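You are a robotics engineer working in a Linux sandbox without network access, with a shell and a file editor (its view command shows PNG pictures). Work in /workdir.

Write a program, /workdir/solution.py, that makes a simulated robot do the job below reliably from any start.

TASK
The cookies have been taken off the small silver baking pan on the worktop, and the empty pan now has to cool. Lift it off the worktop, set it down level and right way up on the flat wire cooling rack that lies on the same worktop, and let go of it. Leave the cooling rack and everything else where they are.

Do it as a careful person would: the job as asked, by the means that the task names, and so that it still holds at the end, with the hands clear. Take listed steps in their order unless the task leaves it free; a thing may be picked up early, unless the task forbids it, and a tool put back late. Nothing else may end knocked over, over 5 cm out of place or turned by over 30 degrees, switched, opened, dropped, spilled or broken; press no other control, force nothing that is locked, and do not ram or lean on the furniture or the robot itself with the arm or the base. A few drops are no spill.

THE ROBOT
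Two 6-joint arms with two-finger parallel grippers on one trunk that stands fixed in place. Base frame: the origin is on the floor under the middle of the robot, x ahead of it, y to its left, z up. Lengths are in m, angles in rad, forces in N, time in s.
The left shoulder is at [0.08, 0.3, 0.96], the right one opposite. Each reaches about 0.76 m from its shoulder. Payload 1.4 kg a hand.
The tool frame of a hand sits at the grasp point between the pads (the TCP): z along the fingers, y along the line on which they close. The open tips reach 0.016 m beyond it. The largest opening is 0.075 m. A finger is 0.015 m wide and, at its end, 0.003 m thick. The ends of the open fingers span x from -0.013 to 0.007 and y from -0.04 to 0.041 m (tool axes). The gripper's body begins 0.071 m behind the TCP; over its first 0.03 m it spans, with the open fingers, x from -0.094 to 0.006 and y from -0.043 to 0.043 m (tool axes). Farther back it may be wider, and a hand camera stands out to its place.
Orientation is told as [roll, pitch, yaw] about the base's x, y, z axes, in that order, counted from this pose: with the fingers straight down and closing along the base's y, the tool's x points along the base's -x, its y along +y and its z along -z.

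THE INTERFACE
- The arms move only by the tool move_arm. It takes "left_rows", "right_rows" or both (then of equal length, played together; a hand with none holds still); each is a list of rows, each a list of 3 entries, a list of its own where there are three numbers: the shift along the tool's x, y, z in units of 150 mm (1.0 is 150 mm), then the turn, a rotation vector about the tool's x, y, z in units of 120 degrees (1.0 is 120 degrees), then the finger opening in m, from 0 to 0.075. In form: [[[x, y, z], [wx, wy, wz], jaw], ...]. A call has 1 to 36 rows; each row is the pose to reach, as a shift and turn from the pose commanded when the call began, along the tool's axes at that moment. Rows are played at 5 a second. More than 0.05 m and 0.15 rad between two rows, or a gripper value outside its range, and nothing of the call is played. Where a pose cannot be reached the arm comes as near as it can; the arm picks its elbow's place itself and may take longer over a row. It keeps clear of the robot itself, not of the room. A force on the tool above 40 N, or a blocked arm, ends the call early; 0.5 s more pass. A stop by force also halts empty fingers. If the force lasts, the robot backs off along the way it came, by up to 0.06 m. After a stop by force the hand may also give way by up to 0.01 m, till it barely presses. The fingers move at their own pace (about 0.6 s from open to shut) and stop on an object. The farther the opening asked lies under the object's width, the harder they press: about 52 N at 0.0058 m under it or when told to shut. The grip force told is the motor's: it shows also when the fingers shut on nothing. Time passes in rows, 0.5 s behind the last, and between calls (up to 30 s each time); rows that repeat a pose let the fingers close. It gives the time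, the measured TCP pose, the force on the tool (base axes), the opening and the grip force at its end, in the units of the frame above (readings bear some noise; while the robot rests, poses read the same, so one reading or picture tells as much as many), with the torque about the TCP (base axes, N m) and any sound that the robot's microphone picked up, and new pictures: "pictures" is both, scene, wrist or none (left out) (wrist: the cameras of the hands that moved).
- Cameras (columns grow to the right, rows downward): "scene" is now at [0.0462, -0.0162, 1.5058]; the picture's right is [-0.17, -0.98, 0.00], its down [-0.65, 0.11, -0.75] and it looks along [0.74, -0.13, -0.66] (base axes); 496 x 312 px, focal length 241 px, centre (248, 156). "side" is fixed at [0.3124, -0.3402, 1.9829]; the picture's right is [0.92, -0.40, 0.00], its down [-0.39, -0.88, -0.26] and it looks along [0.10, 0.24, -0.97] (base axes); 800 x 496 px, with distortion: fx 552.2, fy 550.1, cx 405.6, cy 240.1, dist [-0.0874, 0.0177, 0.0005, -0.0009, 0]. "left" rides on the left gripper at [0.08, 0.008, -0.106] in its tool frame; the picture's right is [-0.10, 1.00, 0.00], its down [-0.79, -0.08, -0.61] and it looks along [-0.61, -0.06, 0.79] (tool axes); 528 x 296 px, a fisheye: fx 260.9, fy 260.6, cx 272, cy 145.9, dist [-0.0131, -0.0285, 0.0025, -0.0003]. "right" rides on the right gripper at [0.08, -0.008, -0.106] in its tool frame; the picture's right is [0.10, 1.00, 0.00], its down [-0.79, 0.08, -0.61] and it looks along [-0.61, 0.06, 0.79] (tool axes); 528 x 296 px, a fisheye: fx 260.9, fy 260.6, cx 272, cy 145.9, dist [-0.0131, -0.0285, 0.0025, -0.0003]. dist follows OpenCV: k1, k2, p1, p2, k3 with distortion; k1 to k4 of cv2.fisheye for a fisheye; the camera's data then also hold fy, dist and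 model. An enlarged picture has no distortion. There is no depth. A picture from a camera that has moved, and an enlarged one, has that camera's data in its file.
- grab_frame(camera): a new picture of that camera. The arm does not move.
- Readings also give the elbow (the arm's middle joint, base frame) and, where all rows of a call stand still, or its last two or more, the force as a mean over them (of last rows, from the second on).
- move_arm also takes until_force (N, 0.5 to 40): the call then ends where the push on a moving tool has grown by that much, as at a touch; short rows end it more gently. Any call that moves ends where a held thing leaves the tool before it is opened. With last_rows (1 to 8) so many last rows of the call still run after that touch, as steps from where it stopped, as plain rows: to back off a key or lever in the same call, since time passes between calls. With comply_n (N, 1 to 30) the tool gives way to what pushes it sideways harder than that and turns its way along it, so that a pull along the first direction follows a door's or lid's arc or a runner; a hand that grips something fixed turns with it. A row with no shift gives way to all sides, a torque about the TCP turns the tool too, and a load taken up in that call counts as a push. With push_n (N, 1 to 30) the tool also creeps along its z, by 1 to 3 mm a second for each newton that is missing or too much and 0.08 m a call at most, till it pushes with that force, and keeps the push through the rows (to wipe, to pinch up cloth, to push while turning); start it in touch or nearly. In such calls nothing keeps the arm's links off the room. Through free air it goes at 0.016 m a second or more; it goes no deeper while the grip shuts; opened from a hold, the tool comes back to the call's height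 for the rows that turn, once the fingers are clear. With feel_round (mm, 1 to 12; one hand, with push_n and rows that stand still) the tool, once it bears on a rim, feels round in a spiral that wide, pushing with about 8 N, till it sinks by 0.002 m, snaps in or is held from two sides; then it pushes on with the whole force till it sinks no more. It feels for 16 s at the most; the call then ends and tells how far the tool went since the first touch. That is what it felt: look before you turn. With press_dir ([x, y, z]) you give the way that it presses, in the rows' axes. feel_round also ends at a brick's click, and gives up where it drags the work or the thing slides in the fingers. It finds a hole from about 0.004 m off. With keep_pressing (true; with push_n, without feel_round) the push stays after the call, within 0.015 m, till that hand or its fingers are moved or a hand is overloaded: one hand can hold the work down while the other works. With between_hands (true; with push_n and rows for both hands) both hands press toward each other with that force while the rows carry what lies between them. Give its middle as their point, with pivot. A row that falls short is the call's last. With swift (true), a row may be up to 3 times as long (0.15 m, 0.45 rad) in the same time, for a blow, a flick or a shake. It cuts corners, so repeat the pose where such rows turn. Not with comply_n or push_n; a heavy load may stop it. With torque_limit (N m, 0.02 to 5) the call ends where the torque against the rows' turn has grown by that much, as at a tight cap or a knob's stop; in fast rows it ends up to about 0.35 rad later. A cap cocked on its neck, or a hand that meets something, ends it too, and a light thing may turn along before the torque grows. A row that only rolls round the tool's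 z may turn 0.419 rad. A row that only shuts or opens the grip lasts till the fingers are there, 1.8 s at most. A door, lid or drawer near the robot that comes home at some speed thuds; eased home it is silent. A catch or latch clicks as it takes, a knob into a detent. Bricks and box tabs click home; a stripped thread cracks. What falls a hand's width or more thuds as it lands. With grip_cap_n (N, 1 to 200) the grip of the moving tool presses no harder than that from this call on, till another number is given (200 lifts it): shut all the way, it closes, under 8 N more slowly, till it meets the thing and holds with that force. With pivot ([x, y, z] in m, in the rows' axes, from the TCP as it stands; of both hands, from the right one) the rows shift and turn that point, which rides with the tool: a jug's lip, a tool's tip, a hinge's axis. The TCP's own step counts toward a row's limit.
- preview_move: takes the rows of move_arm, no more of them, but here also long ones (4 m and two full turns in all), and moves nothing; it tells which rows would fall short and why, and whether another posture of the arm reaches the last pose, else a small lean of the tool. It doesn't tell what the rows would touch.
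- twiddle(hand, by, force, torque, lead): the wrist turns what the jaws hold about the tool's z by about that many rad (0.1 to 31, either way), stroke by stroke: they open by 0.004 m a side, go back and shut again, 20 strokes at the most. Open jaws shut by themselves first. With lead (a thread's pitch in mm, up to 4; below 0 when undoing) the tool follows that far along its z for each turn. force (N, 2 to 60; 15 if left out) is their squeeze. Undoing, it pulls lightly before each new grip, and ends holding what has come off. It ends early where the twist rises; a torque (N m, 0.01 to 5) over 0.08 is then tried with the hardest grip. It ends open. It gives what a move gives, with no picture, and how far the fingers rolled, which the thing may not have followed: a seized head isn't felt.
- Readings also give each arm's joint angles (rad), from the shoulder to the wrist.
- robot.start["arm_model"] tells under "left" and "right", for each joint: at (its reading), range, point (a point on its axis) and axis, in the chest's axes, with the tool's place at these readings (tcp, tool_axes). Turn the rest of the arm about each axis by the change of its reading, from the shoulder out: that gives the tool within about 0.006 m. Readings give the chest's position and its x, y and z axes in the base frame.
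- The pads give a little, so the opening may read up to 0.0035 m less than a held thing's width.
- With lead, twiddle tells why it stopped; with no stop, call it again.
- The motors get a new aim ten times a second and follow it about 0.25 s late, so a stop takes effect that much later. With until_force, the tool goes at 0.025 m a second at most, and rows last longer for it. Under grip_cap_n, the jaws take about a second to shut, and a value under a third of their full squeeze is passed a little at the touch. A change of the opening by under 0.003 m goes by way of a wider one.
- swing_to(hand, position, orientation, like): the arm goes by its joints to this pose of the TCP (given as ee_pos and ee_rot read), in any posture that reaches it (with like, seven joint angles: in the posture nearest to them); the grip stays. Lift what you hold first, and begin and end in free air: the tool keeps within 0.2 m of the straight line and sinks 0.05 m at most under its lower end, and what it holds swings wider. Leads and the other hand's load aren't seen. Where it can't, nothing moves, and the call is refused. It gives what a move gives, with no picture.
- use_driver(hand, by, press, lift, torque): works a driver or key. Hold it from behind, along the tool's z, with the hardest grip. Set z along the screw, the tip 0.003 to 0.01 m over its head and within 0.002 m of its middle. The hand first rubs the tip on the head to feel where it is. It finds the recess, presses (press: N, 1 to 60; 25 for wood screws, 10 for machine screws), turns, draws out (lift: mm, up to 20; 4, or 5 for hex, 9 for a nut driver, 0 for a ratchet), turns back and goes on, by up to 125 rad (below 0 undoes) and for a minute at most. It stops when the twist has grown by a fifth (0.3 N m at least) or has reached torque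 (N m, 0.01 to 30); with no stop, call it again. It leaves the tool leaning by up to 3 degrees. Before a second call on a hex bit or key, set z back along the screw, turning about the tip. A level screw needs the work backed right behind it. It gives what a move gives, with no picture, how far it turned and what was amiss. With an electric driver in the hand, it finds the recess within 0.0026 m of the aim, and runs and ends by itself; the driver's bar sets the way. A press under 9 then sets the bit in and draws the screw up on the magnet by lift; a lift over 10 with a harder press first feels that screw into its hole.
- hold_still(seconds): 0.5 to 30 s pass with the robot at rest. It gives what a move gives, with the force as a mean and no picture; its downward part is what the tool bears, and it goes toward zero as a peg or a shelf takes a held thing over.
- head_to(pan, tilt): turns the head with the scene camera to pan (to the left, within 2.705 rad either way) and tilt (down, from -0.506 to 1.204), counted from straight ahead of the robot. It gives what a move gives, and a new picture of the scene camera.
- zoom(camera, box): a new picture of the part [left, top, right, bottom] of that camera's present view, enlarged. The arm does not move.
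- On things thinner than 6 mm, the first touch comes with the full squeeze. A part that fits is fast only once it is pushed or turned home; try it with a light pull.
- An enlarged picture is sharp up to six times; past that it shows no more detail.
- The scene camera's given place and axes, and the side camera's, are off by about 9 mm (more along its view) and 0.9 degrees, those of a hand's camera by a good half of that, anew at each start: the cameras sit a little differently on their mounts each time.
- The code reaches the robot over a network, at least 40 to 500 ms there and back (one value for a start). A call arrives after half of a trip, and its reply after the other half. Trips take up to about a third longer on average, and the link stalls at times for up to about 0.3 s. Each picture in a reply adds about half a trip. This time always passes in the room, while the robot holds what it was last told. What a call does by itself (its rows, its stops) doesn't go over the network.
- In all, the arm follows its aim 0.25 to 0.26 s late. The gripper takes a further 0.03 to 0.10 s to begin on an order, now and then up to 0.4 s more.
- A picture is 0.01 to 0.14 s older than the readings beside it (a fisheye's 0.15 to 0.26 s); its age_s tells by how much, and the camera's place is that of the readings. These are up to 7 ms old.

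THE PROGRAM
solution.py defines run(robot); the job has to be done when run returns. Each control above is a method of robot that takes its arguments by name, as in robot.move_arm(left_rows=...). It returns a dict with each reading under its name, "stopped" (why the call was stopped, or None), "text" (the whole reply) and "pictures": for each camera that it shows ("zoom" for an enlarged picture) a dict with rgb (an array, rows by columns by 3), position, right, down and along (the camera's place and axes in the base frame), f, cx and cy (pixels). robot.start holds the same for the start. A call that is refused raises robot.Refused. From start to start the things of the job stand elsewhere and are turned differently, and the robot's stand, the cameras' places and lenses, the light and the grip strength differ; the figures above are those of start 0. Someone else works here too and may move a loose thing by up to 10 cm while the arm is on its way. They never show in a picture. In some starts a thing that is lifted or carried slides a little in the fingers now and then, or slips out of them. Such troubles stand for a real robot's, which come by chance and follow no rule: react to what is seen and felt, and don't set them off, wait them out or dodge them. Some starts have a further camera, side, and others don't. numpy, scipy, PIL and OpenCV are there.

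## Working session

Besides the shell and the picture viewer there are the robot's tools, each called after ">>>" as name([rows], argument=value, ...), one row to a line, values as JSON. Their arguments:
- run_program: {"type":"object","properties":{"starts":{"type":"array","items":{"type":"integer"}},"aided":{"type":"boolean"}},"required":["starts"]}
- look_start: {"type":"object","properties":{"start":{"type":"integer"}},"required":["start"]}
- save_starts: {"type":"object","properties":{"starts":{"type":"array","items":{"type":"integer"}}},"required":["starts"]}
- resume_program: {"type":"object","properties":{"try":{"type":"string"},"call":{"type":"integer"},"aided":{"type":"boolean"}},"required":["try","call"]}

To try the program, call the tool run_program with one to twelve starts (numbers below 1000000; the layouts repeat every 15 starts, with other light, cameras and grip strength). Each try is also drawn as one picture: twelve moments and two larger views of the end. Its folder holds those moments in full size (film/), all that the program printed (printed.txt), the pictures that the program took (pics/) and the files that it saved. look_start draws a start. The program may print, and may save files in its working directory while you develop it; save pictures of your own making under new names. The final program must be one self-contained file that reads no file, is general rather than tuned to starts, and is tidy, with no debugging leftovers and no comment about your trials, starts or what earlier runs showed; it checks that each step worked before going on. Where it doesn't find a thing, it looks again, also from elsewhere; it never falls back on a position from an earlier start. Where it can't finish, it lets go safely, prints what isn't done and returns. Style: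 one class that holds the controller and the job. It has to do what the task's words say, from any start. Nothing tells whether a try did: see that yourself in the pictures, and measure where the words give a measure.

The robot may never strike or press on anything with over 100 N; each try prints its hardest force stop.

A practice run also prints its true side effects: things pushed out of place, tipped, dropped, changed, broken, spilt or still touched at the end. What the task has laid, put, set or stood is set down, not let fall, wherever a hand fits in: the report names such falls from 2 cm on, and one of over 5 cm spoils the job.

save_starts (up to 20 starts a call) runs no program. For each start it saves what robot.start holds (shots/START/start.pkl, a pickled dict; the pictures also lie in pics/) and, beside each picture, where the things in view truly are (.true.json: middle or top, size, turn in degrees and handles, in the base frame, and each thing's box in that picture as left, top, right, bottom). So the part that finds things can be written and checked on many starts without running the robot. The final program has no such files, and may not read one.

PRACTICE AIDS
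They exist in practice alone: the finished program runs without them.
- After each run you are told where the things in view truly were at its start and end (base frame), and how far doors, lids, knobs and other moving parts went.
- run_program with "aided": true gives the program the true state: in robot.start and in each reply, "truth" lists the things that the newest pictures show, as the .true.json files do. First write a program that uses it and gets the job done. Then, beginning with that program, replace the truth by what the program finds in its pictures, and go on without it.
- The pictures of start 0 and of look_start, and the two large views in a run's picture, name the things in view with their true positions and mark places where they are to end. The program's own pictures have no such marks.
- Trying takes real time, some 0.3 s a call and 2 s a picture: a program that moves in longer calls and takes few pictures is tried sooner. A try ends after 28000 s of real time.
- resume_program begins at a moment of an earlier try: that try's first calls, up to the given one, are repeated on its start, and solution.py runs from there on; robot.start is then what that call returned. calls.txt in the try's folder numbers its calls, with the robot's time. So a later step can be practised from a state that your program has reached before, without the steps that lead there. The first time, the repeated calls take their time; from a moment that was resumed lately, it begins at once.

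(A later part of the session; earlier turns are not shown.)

```bash
cd /workdir; wc -l dev/main.py; sed -n 1,330p dev/main.py
```

```text
790 dev/main.py
"""Lift the small baking pan off the worktop and set it down level on the cooling rack.

Poses are 4 x 4 matrices in the base frame. The pan's origin is the middle of its underside,
the rack's the middle of its top; x runs along the long side of each.
"""
import itertools

import cv2
import numpy as np
from scipy.ndimage import gaussian_filter1d
from scipy.spatial.transform import Rotation

UP = np.array([0.0, 0.0, 1.0])
HANDS = {"left": 1, "right": -1}

WORKTOP = 0.91
RACK_HALF, RACK_HEIGHT, WIRE_PITCH = np.array([0.20, 0.13]), 0.018, 0.0126
RIM_HALF, RIM_CORNER, RIM_HEIGHT = np.array([0.1278, 0.0978]), 0.0278, 0.0228
FLOOR_HALF, FLOOR_CORNER, FLOOR_HEIGHT = np.array([0.113, 0.0825]), 0.012, 0.0015
WALL_SLOPE = np.radians(30)

# The pinched rim acts as a hinge: the fingers go in at one angle to the pan's upright, and
# the lifted pan sinks until its wall rests on the lower fingertip at a larger one.
GRIP_ANGLE, HANG_ANGLE, HANG_LIMIT = np.radians([37, 42, 58])
NOSE_UP = np.radians(1)
SHALLOW = 0.014  # with the tool this far back from the rim, only the fingers' very tips are astride it
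# Room between pan and rack on the way; it grows, as the arm's readings drift along the way.
CLEARANCE, END_CLEARANCE = 0.02, 0.027
# Room wanted between the pan's rim and the rack's edge, attempt by attempt.
ROOM_WANTED = (0.01,) * 5 + (0.003,) * 5 + (-0.02,) * 3

# Edge of one shut finger as its camera sees it, and the hand's outermost points (tool frame).
FINGER = np.array([[4.8, 17.3, -32.4], [4.8, 10.6, -17.4], [4.8, 6.4, -2.4], [6.3, 2.5, 13.6],
                   [6.3, 0, 13.6], [-6.6, 0, 13.6], [-22.2, 0.4, -4.4], [-37.2, 0.5, -27.4]]) / 1000
HULL = np.array([[x, side * y, z] for side in (1, -1) for x, y, z in (
    (0, 0.04, 0.016), (-0.094, 0.043, -0.071), (0.006, 0.043, -0.071), (0.10, 0.025, -0.11),
    (-0.09, 0.04, -0.2), (0, 0.04, -0.2))])

CELL = 0.002  # of a top view
BIN = 0.0005  # of a brightness profile across an edge
# Weights of edge strength by bins inward: a round wire, a soft crease, a wire with no more outside it.
WIRE = {-12: -0.1, -9: -0.1, -4: 0.3, -2: 0.133, 0: 0.133, 2: 0.133, 4: 0.3, 9: -0.1, 12: -0.1}
CREASE = {-14: -0.06, -10: -0.06, -3: 0.15, -1: 0.15, 1: 0.15, 3: 0.15, 10: -0.06, 14: -0.06}
LAST_WIRE = {**WIRE, -22: -0.15, -27: -0.15}
# Likely shift and turn of a held pan: across the jaws, along the rim, along the fingers.
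HELD_DOUBT = (0.003, 0.0025, 0.0045), (0.03, 0.04, 0.015)
CLEAR_FIT, FAIR_FIT, WEAK_FIT = 0.36, 0.31, 0.27  # quality needed of a thing that is sought, followed, held


def frame(shift=(0, 0, 0), turn=(0, 0, 0)):
    """Pose(s) from shift(s) and rotation vector(s)."""
    shift, turn = np.broadcast_arrays(np.asarray(shift, float), np.asarray(turn, float))
    pose = np.zeros(shift.shape[:-1] + (4, 4))
    pose[..., :3, :3] = Rotation.from_rotvec(turn.reshape(-1, 3).copy()).as_matrix().reshape(turn.shape + (3,))
    pose[..., :3, 3] = shift
    pose[..., 3, 3] = 1
    return pose


def between(start, end):
    """Shift and rotation vector, in base axes, that lead from one pose to another."""
    turn = end[..., :3, :3] @ np.swapaxes(start[..., :3, :3], -1, -2)
    return end[..., :3, 3] - start[..., :3, 3], Rotation.from_matrix(turn).as_rotvec()


def apply(pose, points):
    return points @ np.swapaxes(pose[..., :3, :3], -1, -2) + pose[..., None, :3, 3]


def unit(vectors):
    return vectors / np.linalg.norm(vectors, axis=-1, keepdims=True)


def heading(pose):
    return np.arctan2(pose[1, 0], pose[0, 0])


def levelled(pose, height):
    """The level pose with this one's place and heading, at a given height."""
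    return frame((*pose[:2, 3], height), UP * heading(pose))


def tilt(pose):
    return np.arccos(min(1.0, pose[2, 2]))


class PanToRack:
    """Finds pan and rack with the head, and grips, carries and lands the pan by a hand's camera."""

    def __init__(self, robot):
        self.robot = robot
        self.now = robot.start
        self.cameras = {}  # the last whole picture of each camera that has searched
        self.random = np.random.default_rng(0)
        self.worktop = WORKTOP  # as the head sees it
        self.rim = self.outline(RIM_HALF, RIM_CORNER, RIM_HEIGHT)
        self.floor = self.outline(FLOOR_HALF, FLOOR_CORNER, FLOOR_HEIGHT)
        self.border = self.outline(RACK_HALF - 0.002, 0.018, -0.002)
        self.pan_model, self.rack_model = [(self.rim, WIRE), (self.floor, CREASE)], [(self.border, LAST_WIRE)]
        self.aim = {hand: self.tool(hand)[:3, :3] for hand in HANDS}
        self.mount = {hand: self.camera_offset(hand) for hand in HANDS}
        self.failures = []  # hand, kind of wall and lean of the grips that came to nothing
        self.hand = None  # the hand at work
        self.wall = None  # the gripped point of the rim in the pan's frame, x outward
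        self.twist = None  # the tool in the frame of the fingers' way in
        self.pan = None  # the pan as last seen
        self.rack = None  # the rack by the arm's readings
        self.held = None  # the pan in the tool's frame while it is gripped
        self.slant = None  # how a truly level pan appears by the arm's readings

    # ---------------------------------------------------------------- the job

    def run(self):
        trouble = "the pan does not lie level and wholly on the rack"
        try:
            for attempt, wanted in enumerate(ROOM_WANTED, 1):
                for hand in HANDS:
                    self.park(hand)
                pan, rack = self.survey()
                if self.room_on_rack(pan, rack) > wanted:
                    print("Done: the pan lies level on the cooling rack and the hands are clear.")
                    return
                if attempt < len(ROOM_WANTED):
                    choice = self.choose_grip(pan, rack)
                    try:
                        self.transfer(pan, rack)
                    except (RuntimeError, self.robot.Refused) as error:
                        print(f"Starting afresh: {error}.")
                        self.failures.append(choice)
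                    finally:
                        self.let_go()
        except (RuntimeError, self.robot.Refused) as error:
            trouble = error
        print(f"Not done: the pan has not been set down on the cooling rack as asked ({trouble}).")

    def transfer(self, pan, rack):
        """Grip the pan and bring it to just above its place on the rack."""
        self.approach(pan)
        self.pinch()
        # The arm's readings are a little off. The pan at rest shows by how much.
        own_tilt, read_tilt = (np.linalg.inv(levelled(pose, pose[2, 3])) @ pose for pose in (pan, self.pan))
        self.slant = np.linalg.inv(own_tilt) @ read_tilt if tilt(pan) > 0.035 else read_tilt
        offset = self.pan[:3, 3] - pan[:3, 3]
        offset[:2] *= min(1, 0.035 / np.linalg.norm(offset[:2]))
        self.rack = frame(offset) @ rack
        self.held = np.linalg.inv(self.tool(self.hand)) @ self.pan
        self.lift()
        for leg in range(4):
            moved = self.moved_rack(frame(-offset) @ self.pan, frame(-offset) @ self.rack)
            if moved is not None:
                self.rack = frame(offset) @ moved
            elif leg:
                break
            end = self.carry()
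        self.bear(levelled(end, self.rack[2, 3] + 0.012) @ self.slant, 2, 0.005)

    def room_on_rack(self, pan, rack):
        """How far the rim stays inside the rack's edge; minus infinity unless the pan is level."""
        if tilt(pan) > np.radians(3.5):
            return -np.inf
        rim = apply(np.linalg.inv(rack) @ pan, self.rim[0].reshape(-1, 3))
        return (RACK_HALF - np.abs(rim[:, :2])).min()

    def resting_height(self, pan, rack):
        """How high above the worktop the pan's middle lies: on it, on the rack or aslant on both."""
        base = apply(pan, self.floor[0].reshape(-1, 3))
        over_rack = (np.abs(apply(np.linalg.inv(rack), base)[:, :2]) < RACK_HALF - 0.005).all(1)
        if tilt(pan) < np.radians(2.5):
            return RACK_HEIGHT * (over_rack.mean() > 0.4)
        return (over_rack * RACK_HEIGHT - (base[:, 2] - base[:, 2].mean())).max()

    # ---------------------------------------------------------------- handling the pan

    def grip_pose(self, angle=GRIP_ANGLE, back=0.0):
        """The tool in the pan's frame, astride the rim or drawn back from it."""
        return self.wall @ frame(turn=(0, angle, 0)) @ frame(UP * back) @ self.twist

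    def fingers(self):
        """The fingers' angle to the pan, and how far they are outside, along and back from the rim."""
        way = np.linalg.inv(self.pan @ self.wall) @ self.tool(self.hand) @ np.linalg.inv(self.twist)
        return (np.arctan2(way[0, 2], way[2, 2]), *(way[:3, 3] @ way[:3, :3]))

    def approach(self, pan):
        """Close in on the rim, looking for it anew after every step."""
        self.pan = pan
        self.travel(self.hand, frame(UP * 0.02) @ pan @ self.grip_pose(back=0.09), 0.075, "wrist")
        self.sight(0.018, 0.05, search=True)
        for back, jaw, slack in ((0.07, 0.075, 0.012), (0.045, 0.05, 0.007), (0.028, 0.03, 0.003)):
            for _ in range(5):
                self.glide(self.pan @ self.grip_pose(back=back), jaw, 0.015)
                self.sight(0.008, 0.025)
                _, outside, along, _ = self.fingers()
                if abs(outside) < slack and abs(along) < 2 * slack:
                    break
        if abs(outside) > 0.008 or abs(along) > 0.015:
            raise RuntimeError("the hand does not line up with the rim")

    def pinch(self):
        """Slide the fingers down both sides of the wall as far as they go, and shut them."""
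        hand = self.hand
        lag = 0  # how much lower the hand has been sent since it last sank
        for _ in range(12):
            back = self.fingers()[3]
            if back < -0.006 or lag > (0.009 if back < SHALLOW else 0.022):
                break
            before = self.tool(hand)[2, 3]
            goal = self.pan @ self.grip_pose(back=back - (0.008 if back > 0.01 else 0.004))
            self.glide(goal, 0.022 if back > 0.008 else 0.016, 0.004)
            self.sight()
            height = self.tool(hand)[2, 3]
            lag = lag + height - goal[2, 3] if before - height < 0.0015 else 0
        if self.fingers()[3] > SHALLOW:
            raise RuntimeError("the fingers do not get down the pan's wall")
        self.drive(hand, np.array([self.tool(hand)] * 4), 0.0, "wrist")
        if not self.gripping():
            raise RuntimeError("the fingers shut without the rim between them")
        self.sight()

    def gripping(self):
        return 0.003 < self.now[self.hand + "_finger_gap"] < 0.014

    def hinge(self, angle):
        """A turn of the pan about the gripped rim that raises its free side."""
        return self.wall @ frame(turn=(0, angle, 0)) @ np.linalg.inv(self.wall)

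    def carried(self, level):
        """A level pose of the pan as the hand is to bear it: with its free side a little up."""
        return level @ self.slant @ self.hinge(NOSE_UP)

    def lift(self):
        """Raise the pan straight up, turning the hand as the pan settles in the fingers."""
        start = self.pan
        self.bear(self.carried(levelled(start, start[2, 3] + 0.02)) @ self.hinge(0.03), 1)
        if not self.bear(self.carried(levelled(start, self.rack[2, 3] + CLEARANCE)), 8):
            raise RuntimeError("the pan does not come up level")

    def carry(self):
        """Take the pan over the rack in short steps, each from a checked height; gives the end pose."""
        start = levelled(self.pan, self.rack[2, 3] + CLEARANCE)
        _, end = self.choose_place(start, self.rack, self.slant @ np.linalg.inv(self.held))
        path = self.route(start, end, 100)
        travelled = np.linalg.norm(np.diff(apply(path, self.rim[0][:, 0]), axis=0), axis=2).max(1).cumsum()
        # The first step is short, as the arm settles when its joints begin to turn.
        first = min(0.015, travelled[-1])
        for mark in np.linspace(first, travelled[-1], int(np.ceil((travelled[-1] - first) / 0.04)) + 1):
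            goal = self.carried(path[np.searchsorted(travelled, mark - 1e-9) + 1])
            if not self.bear(goal, 5):
                raise RuntimeError("the pan cannot be kept level and clear of the rack")
        return end

    def bear(self, goal, tries, slack=0.025):
        """Steer the held pan to a pose; tells whether it has got there, high and level enough."""
        for _ in range(tries):
            self.glide(goal @ np.linalg.inv(self.held), 0.0, 0.012)
            self.check_hold()
            error = np.linalg.inv(goal) @ self.pan
            sag, miss = -apply(error, self.floor[0][:, 0])[:, 2].min(), np.hypot(*error[:2, 3])
            if sag < 0.007 and tilt(error) < 0.07 and miss < slack:
                return True
        return sag < 0.011 and miss < 0.04

    def check_hold(self):
        if not self.gripping():
            raise RuntimeError("the pan has slipped out of the fingers")
        self.sight()
        angle, _, along, back = self.fingers()
        if angle > HANG_LIMIT or back > SHALLOW or abs(along) > 0.025:
            raise RuntimeError("the pan is sliding in the fingers")

    def set_down(self):
        """Lower the pan in short steps until the hand no longer follows, because the pan rests."""
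        stalls = 0
        for step in range(30):
            before = self.tool(self.hand)[2, 3]
            self.nudge(-0.005 * UP, -0.02 * (step < 4) * (self.pan @ self.wall)[:3, 1], 0.0)
            stalls = stalls + 1 if before - self.tool(self.hand)[2, 3] < 0.0015 else 0
            if not self.gripping() or self.now["stopped"]:
                return
            # The joints also stick where they turn back, so a short stall has to be confirmed by sight.
            if stalls >= 7 or (stalls >= 2 and step >= 3 and self.seen_lying()):
                return

    def seen_lying(self):
        """Whether the held pan shows, at its middle and at the grip, at the height of what is under it."""
        self.look_again()
        try:
            self.sight()
        except RuntimeError:
            return False
        pan = np.linalg.inv(self.rack) @ self.pan @ np.linalg.inv(self.slant)
        over_rack = (np.abs(apply(pan, self.floor[0][:, 0])[:, :2]) < RACK_HALF).all(1).any()
        height = max(pan[2, 3], (pan @ self.wall)[2, 3] - RIM_HEIGHT)
        return height < 0.014 - (0 if over_rack else RACK_HEIGHT)

    def let_go(self):
        """Set down what is held, open the fingers and draw them back out of the pan."""
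        hand = self.hand
        if self.held is not None and self.gripping():
            self.set_down()
        self.held = None
        if self.now[hand + "_finger_gap"] < 0.015:
            self.drive(hand, np.array([self.tool(hand)] * 3), 0.018, strict=False)
        start = self.tool(hand)
        way_out = (start @ np.linalg.inv(self.twist))[:3, 2]
        for distance, jaw in ((0.02, 0.02), (0.045, 0.03), (0.09, 0.05)):
            self.nudge(start[:3, 3] + way_out * distance - self.tool(hand)[:3, 3], np.zeros(3), jaw)

    # ---------------------------------------------------------------- planning

    def choose_grip(self, pan, rack):
        """Pick the hand, the wall and the tool's lean that reach both the pan and the rack best."""
        start = levelled(pan, rack[2, 3] + CLEARANCE)
        options = []
        for hand, side, flip, lean in itertools.product(HANDS, range(4), (1, -1), (-0.12, 0, 0.13, 0.26, 0.4)):
            self.hand = hand
            self.wall = frame(turn=UP * side * np.pi / 2) @ frame((RIM_HALF[side % 2], 0, RIM_HEIGHT))
            self.twist = frame(turn=UP * flip * np.pi / 2) @ frame(turn=(0, np.pi - lean, 0))
            tools = np.array([pan @ self.grip_pose(), frame(UP * 0.02) @ pan @ self.grip_pose(back=0.09)])
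            ease = self.solve(hand, tools)[1].min() + 0.05
            if ease > 0.06:
                worth, _ = self.choose_place(start, rack, self.grip_pose(HANG_ANGLE), ease)
                worth -= 0.12 * abs(lean) + (0.04 if side % 2 == 0 else 0) + self.intrusion(tools, pan, rack).max()
                choice = hand, side % 2, lean
                worth -= 0.025 * sum(a == b for failure in self.failures for a, b in zip(failure, choice))
                options.append((worth, choice, hand, self.wall, self.twist))
        if not options:
            raise RuntimeError("no hand reaches the pan")
        _, choice, self.hand, self.wall, self.twist = max(options, key=lambda option: option[0])
        return choice
```

```bash
cd /workdir; sed -n 330,790p dev/main.py
```

```text
    def choose_place(self, start, rack, grip, ease=np.inf):
        """The best end pose above the rack for this grip: as nearly lengthwise and central as the arm allows."""
        ends, costs = [], []
        for half_turn, skew, side, slide in itertools.product(
                (0, np.pi), (0, 0.07, 0.14, 0.35, 0.55, 0.8, 1.15, 1.5), (1, -1), (0, -0.03, 0.03)):
            end = rack @ frame((slide, 0, END_CLEARANCE), UP * (half_turn + side * skew))
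            turn = np.linalg.norm(between(start, end)[1])
            if turn < 2:
                ends.append(end)
                costs.append((0.4 * skew if skew < 0.2 else 0.14 + 0.12 * skew) + abs(slide) + 0.02 * turn)
        # The arm gives under the load, so the hand is sent to a steeper pose than it takes.
        tools = np.array([self.route(start, end, 5) for end in ends]) @ self.hinge(0.08) @ grip
        margins = self.solve(self.hand, tools.reshape(-1, 4, 4))[1].reshape(len(ends), -1).min(1)
        margins = np.minimum(margins, min(ease, 0.4))
        worth = margins - 2 * np.maximum(0.12 - margins, 0) - costs - self.intrusion(tools, start, rack).max(1)
        return worth.max(), ends[worth.argmax()]

    @staticmethod
    def route(start, end, count):
        """Poses from start to end: sideways first, turning and going ahead only near the rack."""
        shift, turn = between(start, end)
        share = np.linspace(0, 1, count)
        late = np.clip(1 - (1 - share) * max(1, abs(shift[1]) / 0.2), 0, 1)
        shares = np.stack([late if shift[0] > 0 else share, share, share], axis=1)
        return frame(start[:3, 3] + shares * shift, np.outer(heading(start) + late * turn[2], UP))

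    @staticmethod
    def intrusion(tools, pan, rack):
        """Cost of a hand that reaches past pan and rack beside the rack, where other things may stand."""
        points = apply(tools, HULL)
        aside = np.abs(points[..., 1] - rack[1, 3]) > np.abs(rack[1, :2]) @ RACK_HALF + 0.06
        return 5 * (aside * np.maximum(points[..., 0] - min(pan[0, 3], rack[0, 3]), 0)).max(-1)

    # ---------------------------------------------------------------- arm control

    def tool(self, hand):
        turn = Rotation.from_euler("xyz", self.now[hand + "_ee_rot"]).as_rotvec()
        return frame(self.now[hand + "_ee_pos"], turn) @ np.diag([-1.0, 1.0, -1.0, 1.0])

    def drive(self, hand, poses, jaw, pictures="none", strict=True):
        """Play poses as steps from the measured one, so that each call also makes up for the arm's sag."""
        shifts, turns = between(self.tool(hand), poses)
        aim = self.aim[hand]
        rows = [[(shift @ aim / 0.15).tolist(), (turn @ aim / np.radians(120)).tolist(), jaw]
                for shift, turn in zip(shifts, turns)]
        self.now = self.robot.move_arm(**{hand + "_rows": rows}, pictures=pictures)
        self.aim[hand] = frame(turn=turns[-1])[:3, :3] @ aim
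        if self.now["stopped"]:
            self.aim[hand] = self.tool(hand)[:3, :3]
            if strict:
                raise RuntimeError(f"the arm was stopped ({self.now['stopped']})")

    def line(self, shift, turn, step):
        """Poses that shift and turn the working hand evenly, and rest at the end."""
        here = self.tool(self.hand)
        count = int(np.clip(max(np.linalg.norm(shift) / step, np.linalg.norm(turn) / (4 * step)) + 1, 1, 35))
        shares = np.minimum(np.arange(1, count + 2) / count, 1)[:, None]
        return frame(here[:3, 3] + shares * shift, shares * turn) @ frame(-here[:3, 3]) @ here

    def glide(self, goal, jaw, step):
        self.drive(self.hand, self.line(*between(self.tool(self.hand), goal), step), jaw, "wrist")

    def nudge(self, shift, turn, jaw):
        self.drive(self.hand, self.line(shift, turn, 0.008), jaw, strict=False)

    def travel(self, hand, goal, jaw, pictures="none"):
        """Go far by turning the joints evenly, in an arch where the hand would come low."""
        start, end = self.angles(hand), self.solve(hand, goal[None])[0][0]
        for count in range(2, 36):
            shares = np.linspace(0, 1, count + 1)
            poses = self.forward(hand, start + np.outer(shares, end - start))[0]
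            lowest = apply(poses, HULL)[..., 2].min(1)
            dip = max(0, min(lowest[0], lowest[-1]) - lowest.min())
            poses[:, 2, 3] += min(1.5 * dip + 0.01, 0.1) * np.sin(np.pi * shares)
            shifts, turns = between(poses[:-1], poses[1:])
            if np.linalg.norm(shifts, axis=1).max() < 0.03 and np.linalg.norm(turns, axis=1).max() < 0.11:
                break
        self.drive(hand, np.concatenate([poses[1:], poses[-1:]]), jaw, pictures)

    def park(self, hand):
        """Take a hand off the worktop and out of the head's view."""
        side = HANDS[hand]
        goal = frame((0.25, side * 0.45, WORKTOP + 0.11), UP * side * 0.65) @ frame(turn=(0, np.pi - 0.4, 0))
        if np.linalg.norm(between(self.tool(hand), goal)[0]) > 0.04:
            self.travel(hand, goal, 0.075)

    def joints(self, hand, key):
        model = self.robot.start["arm_model"][hand]
        return np.array(model[key], float)[np.any(model["axis"], axis=1)]

    def angles(self, hand):
        moving = np.any(self.robot.start["arm_model"][hand]["axis"], axis=1)
        return np.array(self.now[hand + "_joint angles"])[moving]

    def forward(self, hand, angles):
        """Tool poses, joint points and joint axes for rows of joint angles."""
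        start = self.robot.start
        model = start["arm_model"][hand]
        pose = frame(start["chest position"], Rotation.from_matrix(np.transpose(start["chest axes"])).as_rotvec())
        pose = np.tile(pose, (len(angles), 1, 1))
        points, axes = [], []
        for point, axis, change in zip(self.joints(hand, "point"), unit(self.joints(hand, "axis")),
                                       (angles - self.joints(hand, "at")).T):
            points.append(apply(pose, point[None])[:, 0])
            axes.append(pose[:, :3, :3] @ axis)
            pose = pose @ frame(point, np.outer(change, axis)) @ frame(-point)
        tool = frame(model["tcp"], Rotation.from_matrix(np.transpose(model["tool_axes"])).as_rotvec())
        return pose @ tool, np.stack(points, 1), np.stack(axes, 1)

    def solve(self, hand, goals):
        """Joint angles for tool poses, and how far they stay from the limits (negative: out of reach)."""
        low, high = self.joints(hand, "range").T
        low[2] = 0.3  # the elbow stays bent
        angles = np.tile([0, 0.5, 1.4, 0.6, np.pi / 2, 0], (len(goals), 1))
        _, points, axes = self.forward(hand, angles[:1])
        reach = goals[:, :3, 3] - points[0, 0]
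        angles[:, 0] = np.arctan2(reach[:, 1], reach[:, 0]) * np.sign(axes[0, 0, 2])
        for _ in range(20):
            tools, points, axes = self.forward(hand, angles)
            shift, turn = between(tools, goals)
            error = np.hstack([shift, 0.2 * turn])
            slope = np.concatenate([np.cross(axes, tools[:, None, :3, 3] - points), 0.2 * axes], axis=2)
            step = np.linalg.solve(slope @ slope.swapaxes(1, 2) + 2e-4 * np.eye(6), slope @ error[..., None])[..., 0]
            step /= np.maximum(1, 2 * np.abs(step).max(1, keepdims=True))
            angles = np.clip(angles + step, low, high)
        miss = np.linalg.norm(error, axis=1)
        return angles, np.where(miss < 0.002, np.minimum(angles - low, high - angles).min(1), -10 * miss)

    # ---------------------------------------------------------------- looking

    def survey(self):
        """Find pan and rack, going from one viewpoint to the next until both have been seen."""
        pan = rack = None
        for camera, places in self.viewpoints():
            self.cameras[camera] = self.now["pictures"][camera]
            views = [self.close_up(camera, (0.6, y, self.worktop), 0.28) for y in places]
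            if pan is None:
                pan, pan_eye = self.find_pan(camera, views), self.cameras[camera]["position"]
            if rack is None:
                rack, rack_eye = self.find_rack(camera, views, pan), self.cameras[camera]["position"]
            if camera in HANDS:
                self.park(camera)
            if pan is not None and rack is not None:
                rest = self.resting_height(pan, rack)
                self.worktop = (pan[2, 3] - rest + rack[2, 3] - RACK_HEIGHT) / 2
                top = self.worktop + RACK_HEIGHT
                return (self.along_sight(pan_eye, pan, self.worktop + rest),
                        levelled(self.along_sight(rack_eye, rack, top), top))
        raise RuntimeError(f"the {'pan' if pan is None else 'cooling rack'} was not found")

    def viewpoints(self):
        """Aim the head ahead and to both sides, then each hand; gives the camera and the places (y) to search."""
        for pan_angle, middle in ((0, 0), (0.45, 0.4), (-0.45, -0.4), (0, 0.1)):
            self.now = self.robot.head_to(pan=pan_angle, tilt=0.85)
            yield "scene", (middle - 0.26, middle, middle + 0.26)
        for hand, side in HANDS.items():
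            lookout = frame((0.32, side * 0.4, WORKTOP + 0.32), UP * side * 0.4) @ frame(turn=(0, np.pi - 0.9, 0))
            self.travel(hand, lookout @ frame(turn=UP * side * 1.2), 0.0, "wrist")
            yield hand, (side * 0.1, side * 0.3)

    def close_up(self, camera, place, half):
        """An enlarged view of a square of the worktop: the picture, its brightness and the place shown."""
        corners = np.array(place) + half * np.array([[1, 1, 0], [1, -1, 0], [-1, 1, 0], [-1, -1, 0]])
        size = np.array(self.cameras[camera]["rgb"].shape[1::-1])
        pixels = self.project(self.cameras[camera], corners)
        low = np.clip(pixels.min(0), 0, size - 60)
        high = np.clip(pixels.max(0), low + 60, size)
        picture = self.robot.zoom(camera=camera, box=[int(v) for v in (*low, *high)])["pictures"]["zoom"]
        return picture, self.brightness(picture), np.array(place)

    def find_pan(self, camera, views):
        height = self.worktop + RIM_HEIGHT + RACK_HEIGHT / 2
        for _, rim in sorted((self.scan(view, height, self.rate_pan) for view in views), key=lambda found: -found[0]):
            view = self.close_up(camera, rim[:3, 3], 0.19)
            pan, quality = self.fit(view, self.pan_model, frame(-UP * RIM_HEIGHT) @ rim, 0.012, 0.045)
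            if quality > CLEAR_FIT:
                return pan
        return None

    def find_rack(self, camera, views, pan):
        height = self.worktop + RACK_HEIGHT
        score, rough = max((self.scan(self.without(view, pan), height, self.rate_rack) for view in views),
                           key=lambda found: found[0])
        if score < 0.04:
            return None
        view = self.without(self.close_up(camera, rough[:3, 3], 0.24), pan)
        rack, quality = self.fit(view, self.rack_model, rough, 0.01, 0.015)
        return rack if quality > CLEAR_FIT else rough

    @staticmethod
    def along_sight(eye, thing, height):
        """A pose moved along the line of sight to a known height, which a picture tells poorly."""
        ray = thing[:3, 3] - eye
        return frame(ray * (height - thing[2, 3]) / ray[2]) @ thing

    def moved_rack(self, pan, rack):
        """The rack's new pose if the head clearly sees it elsewhere, past the arm and the held pan."""
        view = self.without(self.close_up("scene", rack[:3, 3], 0.3), pan)
        self.hide(view, apply(self.tool(self.hand), HULL))
        joints = self.forward(self.hand, self.angles(self.hand)[None])[1][0]
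        cube = 0.04 * np.array(list(itertools.product((1, -1), repeat=3)))
        for first, second in zip(joints[1:], joints[2:]):
            self.hide(view, np.vstack([first + cube, second + cube]))
        score, seen = self.scan(view, rack[2, 3], self.rate_rack)
        before, _ = self.scan(view, rack[2, 3], self.rate_rack, rack)
        return seen if score > max(0.015, before + 0.01) else None

    def sight(self, shift_doubt=0.004, turn_doubt=0.015, search=False):
        """Measure the pan near its last place with the hand's camera, in a second picture if need be."""
        pivot = self.wall @ frame(turn=(0, HANG_ANGLE, 0))
        for again in (False, True):
            if again:
                self.look_again()
            if self.held is None:
                guess, least = self.pan, FAIR_FIT
                tries = [(guess, shift_doubt, turn_doubt)]
                if search or again:  # it may have been pushed, or the readings are far off
                    ways = np.vstack([pivot[:3, :3].T, -pivot[:3, :3].T])
                    tries += [(guess @ frame(0.025 * way), 0.018, 0.05) for way in ways]
            else:  # it may have slid down the fingers and swung about the rim
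                guess, least = self.tool(self.hand) @ self.held, WEAK_FIT
                tries = [(guess @ self.hinge(-sink), *HELD_DOUBT) for sink in (0, -0.08, 0.08, 0.16, 0.24, 0.32)]
            view = self.hand_view(self.hand)
            poses, qualities = map(np.array, zip(*(self.fit(view, self.pan_model, *each, pivot) for each in tries)))
            qualities[1:] -= 0.03  # what is not expected needs more proof
            qualities -= 2 * np.linalg.norm((poses - guess)[:, :3, 3], axis=1)
            if qualities.max() > least:
                self.pan = poses[qualities.argmax()]
                if self.held is not None:
                    self.held = np.linalg.inv(self.tool(self.hand)) @ self.pan
                return
        raise RuntimeError("the pan is not where it was")

    def look_again(self):
        self.now = dict(self.robot.hold_still(seconds=0.5), pictures=self.robot.grab_frame(camera=self.hand)["pictures"])

    def hand_view(self, hand):
        """The newest picture of a hand's camera, from its true place and with the gripper blanked out."""
        tool, picture = self.tool(hand), self.now["pictures"][hand]
        picture = dict(picture, position=picture["position"] + tool[:3, :3] @ self.mount[hand])
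        image = self.brightness(picture)
        height, width = image.shape
        blank = np.zeros(image.shape, np.uint8)
        finger = np.vstack([[[0.005, 0.031, -0.058], [0.005, 0.027, -0.05]], FINGER, [[-0.07, 0, -0.07]]])
        for side in (1, -1):
            edge = self.project(picture, apply(tool, (finger + (0, self.now[hand + "_finger_gap"] / 2, 0)) * (1, side, 1)))
            cv2.fillPoly(blank, [np.vstack([edge, (edge[-1, 0], height), (edge[0, 0], height)]).astype(np.int32)], 1)
        row, column = np.indices(image.shape)
        palm = self.project(picture, apply(tool, np.array([[0.005, 0, -0.06]])))[0, 1]
        blank[(row > palm) & (np.abs(column - width / 2) < 0.285 * width)] = 1
        blank[np.hypot(column - picture["cx"], row - picture["cy"]) > picture["f"]] = 1
        image[cv2.dilate(blank, np.ones((7, 7), np.uint8)) > 0] = np.nan
        return picture, image

    def camera_offset(self, hand):
        """How far a hand's camera sits from its stated place (tool axes), from the fingers in its picture."""
        tool, picture = self.tool(hand), self.now["pictures"][hand]
        image = cv2.GaussianBlur(self.brightness(picture), (0, 0), 1.0)
        slopes = cv2.Sobel(image, cv2.CV_32F, 1, 0) / 8, cv2.Sobel(image, cv2.CV_32F, 0, 1) / 8
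        corners = FINGER + (0, self.now[hand + "_finger_gap"] / 2, 0)
        points, ways = [], []
        for side, index in itertools.product((1, -1), range(len(corners) - 1)):
            first, second = corners[index:index + 2] * (1, side, 1)
            count = 8 if np.linalg.norm(second - first) > 0.014 else 4
            points += [first + (second - first) * (k + 0.5) / count for k in range(count)]
            ways += [side * unit(second - first)] * count
        points, ways = np.array(points), np.array(ways)
        way = unit(self.project(picture, apply(tool, points + 1e-4 * ways)) - self.project(picture, apply(tool, points)))
        offset = np.zeros(3)
        for reach, step in ((12, 0.0015), (5, 0.0003)):
            offsets = offset + step * (np.indices((2 * reach + 1,) * 3).reshape(3, -1).T - reach)
            pixels = self.project(picture, apply(tool, points - offsets[:, None]))
            across = np.nan_to_num(self.sample(slopes[1], pixels) * way[:, 0] - self.sample(slopes[0], pixels) * way[:, 1])
            scores = (across / (np.abs(across) + 0.06)).mean(1)
            offset = offsets[scores.argmax()]
        return offset if scores.max() > 0.4 else np.zeros(3)

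    # ---------------------------------------------------------------- pictures

    @staticmethod
    def brightness(picture):
        return np.log(picture["rgb"].astype(np.float32).mean(2) + 20)

    @staticmethod
    def project(picture, points):
        rays = points - picture["position"]
        x, y, z = (rays @ np.asarray(picture[axis]) for axis in ("right", "down", "along"))
        if picture.get("model") == "fisheye":
            radius = np.hypot(x, y) + 1e-12
            angle = np.arctan2(radius, z)
            scale = angle * np.polyval([*picture["dist"][3::-1], 1], angle ** 2) / radius
        else:
            scale = 1 / np.maximum(z, 0.02)
        return np.stack([picture["f"] * scale * x + picture["cx"],
                         picture.get("fy", picture["f"]) * scale * y + picture["cy"]], axis=-1)

    @staticmethod
    def sample(image, pixels):
        grid = (pixels.reshape(len(pixels), -1, 2) - 0.5).astype(np.float32)
        return cv2.remap(image, grid, None, cv2.INTER_LINEAR, borderValue=np.nan).reshape(pixels.shape[:-1])

    def hide(self, view, points):
        cv2.fillConvexPoly(view[1], cv2.convexHull(self.project(view[0], points).astype(np.int32)), np.nan)

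    def without(self, view, pan):
        if pan is not None:
            self.hide(view, apply(pan, np.vstack([self.rim[0][:, 0], self.floor[0][:, 0]]) * (1.06, 1.08, 1)))
        return view

    def scan(self, view, height, rate, near=None):
        """The best rated place and heading in a top view at this height, anywhere or near a given pose."""
        picture, image, place = view
        size = 400
        middle = (size - 1) / 2
        rows, columns = (np.indices((size, size)) - middle) * CELL
        top = self.sample(image, self.project(picture, np.stack([columns + place[0], rows + place[1], 0 * rows + height], -1)))
        best = -np.inf, None
        for yaw in np.radians(np.arange(0, 180, 2)):
            if near is not None and abs(np.sin(yaw - heading(near))) > 0.08:
                continue
            turn = cv2.getRotationMatrix2D((middle, middle), np.degrees(yaw), 1)
            scores = np.nan_to_num(rate(cv2.warpAffine(top, turn, (size, size), borderValue=np.nan)), nan=-1)
            axes = frame((*place[:2], height), UP * yaw)
            if near is not None:
                x, y, _ = (np.linalg.inv(axes) @ near)[:3, 3]
                scores[np.hypot(columns - x, rows - y) > 0.014] = -1
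            at = np.unravel_index(scores.argmax(), scores.shape)
            if scores[at] > best[0]:
                best = scores[at], axes @ frame((columns[at], rows[at], 0))
        return best

    @staticmethod
    def lines(top, order, level):
        """Strength, from 0 to 1, of edges (order 1) or thin lines (order 2) across x and across y."""
        run = np.ones((9, 1), np.float32) / 9
        across_x = np.abs(cv2.filter2D(cv2.Sobel(top, cv2.CV_32F, order, 0, ksize=1), -1, run))
        across_y = np.abs(cv2.filter2D(cv2.Sobel(top, cv2.CV_32F, 0, order, ksize=1), -1, run.T))
        return across_x / (across_x + level), across_y / (across_y + level)

    @staticmethod
    def box_mean(values, length, width, least=None):
        """Mean over a box: of its seen cells if these make up the least share, else with unseen ones as 0."""
        box = int(length / CELL / 2) * 2 + 1, int(width / CELL / 2) * 2 + 1
        seen = np.isfinite(values)
        mean = cv2.blur(np.where(seen, values, 0).astype(np.float32), box, borderType=cv2.BORDER_CONSTANT)
        if least is None:
            return mean
        share = cv2.blur(seen.astype(np.float32), box, borderType=cv2.BORDER_CONSTANT)
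        return np.where(share > least, mean / np.maximum(share, least), np.nan)

    def rate_pan(self, top):
        """A pan is four straight edges round a plain floor."""
        across_x, across_y = self.lines(top, 1, 0.1)
        ends, flanks = self.box_mean(across_x, 0.006, 0.14, 0.5), self.box_mean(across_y, 0.2, 0.006, 0.5)
        along, across = np.rint(RIM_HALF / CELL).astype(int)
        sides = np.array([np.roll(ends, along, 1), np.roll(ends, -along, 1),
                          np.roll(flanks, across, 0), np.roll(flanks, -across, 0)])
        return (sides.mean(0) + sides.min(0)) / 2 - 1.5 * self.box_mean(np.maximum(across_x, across_y), 0.19, 0.13, 0.5)

    def rate_rack(self, top):
        """A rack is a rectangle filled with thin lines, most of them crosswise."""
        across_x, across_y = self.lines(top, 2, 0.04)
        wires = 0.7 * self.box_mean(across_x, WIRE_PITCH, CELL, 0.7) + 0.3 * self.box_mean(across_y, CELL, WIRE_PITCH, 0.7)
        return self.box_mean(wires - 0.3, *(2 * RACK_HALF))

    @staticmethod
    def outline(half, radius, height):
        """A rounded rectangle in short pieces of 8 points: points, outward normals, each piece's side."""
        points, normals, sides = [], [], []
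        for side in range(4):
            out, along = np.roll(half, side)
            pieces = round(2 * (along - radius) / 0.025)
            run = ((np.arange(8 * pieces) + 0.5) / (4 * pieces) - 1) * (along - radius)
            edge = np.stack([0 * run + out, run, 0 * run + height], 1)
            normal = np.tile([1.0, 0, 0], (len(run), 1))
            sides += [side] * pieces
            if radius > 0.015:
                arc = frame(turn=np.outer((np.arange(16) + 0.5) * np.pi / 32, UP))[:, :3, 0]
                edge = np.vstack([edge, (out - radius, along - radius, height) + radius * arc])
                normal = np.vstack([normal, arc])
                sides += [side, (side + 1) % 4]
            turn = frame(turn=UP * side * np.pi / 2)
            points.append(apply(turn, edge))
            normals.append(apply(turn, normal))
        return np.vstack(points).reshape(-1, 8, 3), np.vstack(normals).reshape(-1, 8, 3), np.array(sides)

    def evidence(self, view, model, pose, span):
        """For each piece of a model: how well it shows at each sideways offset, its place, and that way."""
        picture, image = view[:2]
        pad = 28
        offsets = np.arange(-round(span / BIN) - pad, round(span / BIN) + pad + 1) * BIN
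        tables, places, ways = [], [], []
        for curve, weights in model:
            points, normals = apply(pose, curve[0]), curve[1] @ pose[:3, :3].T
            rays = points - picture["position"]
            way = unit(np.cross(np.cross(pose[:3, 2], normals), rays))
            slope = np.gradient(self.sample(image, self.project(
                picture, points[:, :, None] + way[:, :, None] * offsets[:, None])), axis=2)
            slope[rays @ picture["along"] < 0.02] = np.nan
            seen = np.isfinite(slope)
            slope = np.where(seen, slope, 0).sum(1) / np.maximum(seen.sum(1), 1)
            pixel = np.linalg.norm(rays, axis=2).mean(1) / picture["f"] / BIN
            edge = np.abs([gaussian_filter1d(row, max(0.6, size / 2)) * max(size, 1.5) for row, size in zip(slope, pixel)])
            edge = np.where(seen.mean(1) > 0.55, edge / (edge + 0.035), np.nan)
            if weights is CREASE:  # it shows only where the wall above it faces the camera
                wall = pose[:3, 2] * np.sin(WALL_SLOPE) - normals.mean(1) * np.cos(WALL_SLOPE)
                edge[(wall * unit(rays.mean(1))).sum(1) > -0.2] = np.nan
            tables.append(sum(weight * np.roll(edge, -k, 1) for k, weight in weights.items())[:, pad:-pad])
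            places.append(points.mean(1))
            ways.append(unit(way.mean(1)))
        return np.vstack(tables), np.vstack(places), np.vstack(ways)

    def fit(self, view, model, guess, shift_doubt, turn_doubt, pivot=np.eye(4)):
        """Fit a model to a picture near a guess, with doubts in the axes of a pivot on it; gives pose and quality."""
        doubt = np.hstack([np.full(3, shift_doubt), np.full(3, turn_doubt)])
        pose, change = guess, np.zeros(6)
        for span in (min(0.04, 1.5 * doubt[:3].max() + 0.3 * doubt[3:].max()), 0.01, 0.005):
            table, places, ways = self.evidence(view, model, pose, span)
            shown = np.isfinite(table).any(1)
            if shown.sum() < 6:
                return guess, 0.0
            inward = np.linalg.inv(guess @ pivot)
            places, ways = apply(inward, places) - change[:3], ways @ inward[:3, :3].T
            effect = np.hstack([ways, np.cross(places, ways)])[shown] * doubt / BIN
            change = change + doubt * self.search(np.nan_to_num(table[shown], nan=0.08), effect, change / doubt)
            pose = guess @ pivot @ frame(change[:3], change[3:]) @ np.linalg.inv(pivot)
        return pose, self.judge(self.evidence(view, model, pose, 0)[0][:, 0], model[0][0][2])

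    @staticmethod
    def judge(scores, sides):
        """How well the outermost curve shows, as a whole and on its weakest side."""
        scores = scores[:len(sides)]
        shown = np.isfinite(scores)
        each = [scores[shown & (sides == side)].mean() for side in range(4) if (shown & (sides == side)).sum() >= 3]
        return min(scores[shown].mean(), min(each) + 0.16) if shown.sum() >= 9 else 0.0

    def search(self, table, effect, prior):
        """The small motion, in units of its doubt, that puts most pieces on their edges (narrowing random search)."""
        middle, pieces = table.shape[1] // 2, np.arange(len(table))
        stiffness = 6 * effect.T @ effect / len(effect)

        def scatter(count, size):
            return self.random.multivariate_normal(np.zeros(6), np.linalg.inv(stiffness / size ** 2 + np.eye(6)), count)

        def ranked(motions, scores):
            bins = np.clip(np.rint(motions @ effect.T + middle).astype(int), 0, 2 * middle)
            return motions[np.argsort(0.25 * ((motions + prior) ** 2).sum(1) - scores[pieces, bins].sum(1))]

        motions, size = scatter(6000, 0.6 * middle), 0.25 * middle
        while size > 0.6:
            blurred = gaussian_filter1d(table, size / 2, axis=1)
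            blurred[:, [0, -1]] = 0
            motions = ranked(motions, blurred)[:300]
            motions = np.vstack([motions, np.repeat(motions, 19, 0) + scatter(300 * 19, size)])
            size *= 0.7
        return ranked(motions, table)[0]


def run(robot):
    PanToRack(robot).run()
```

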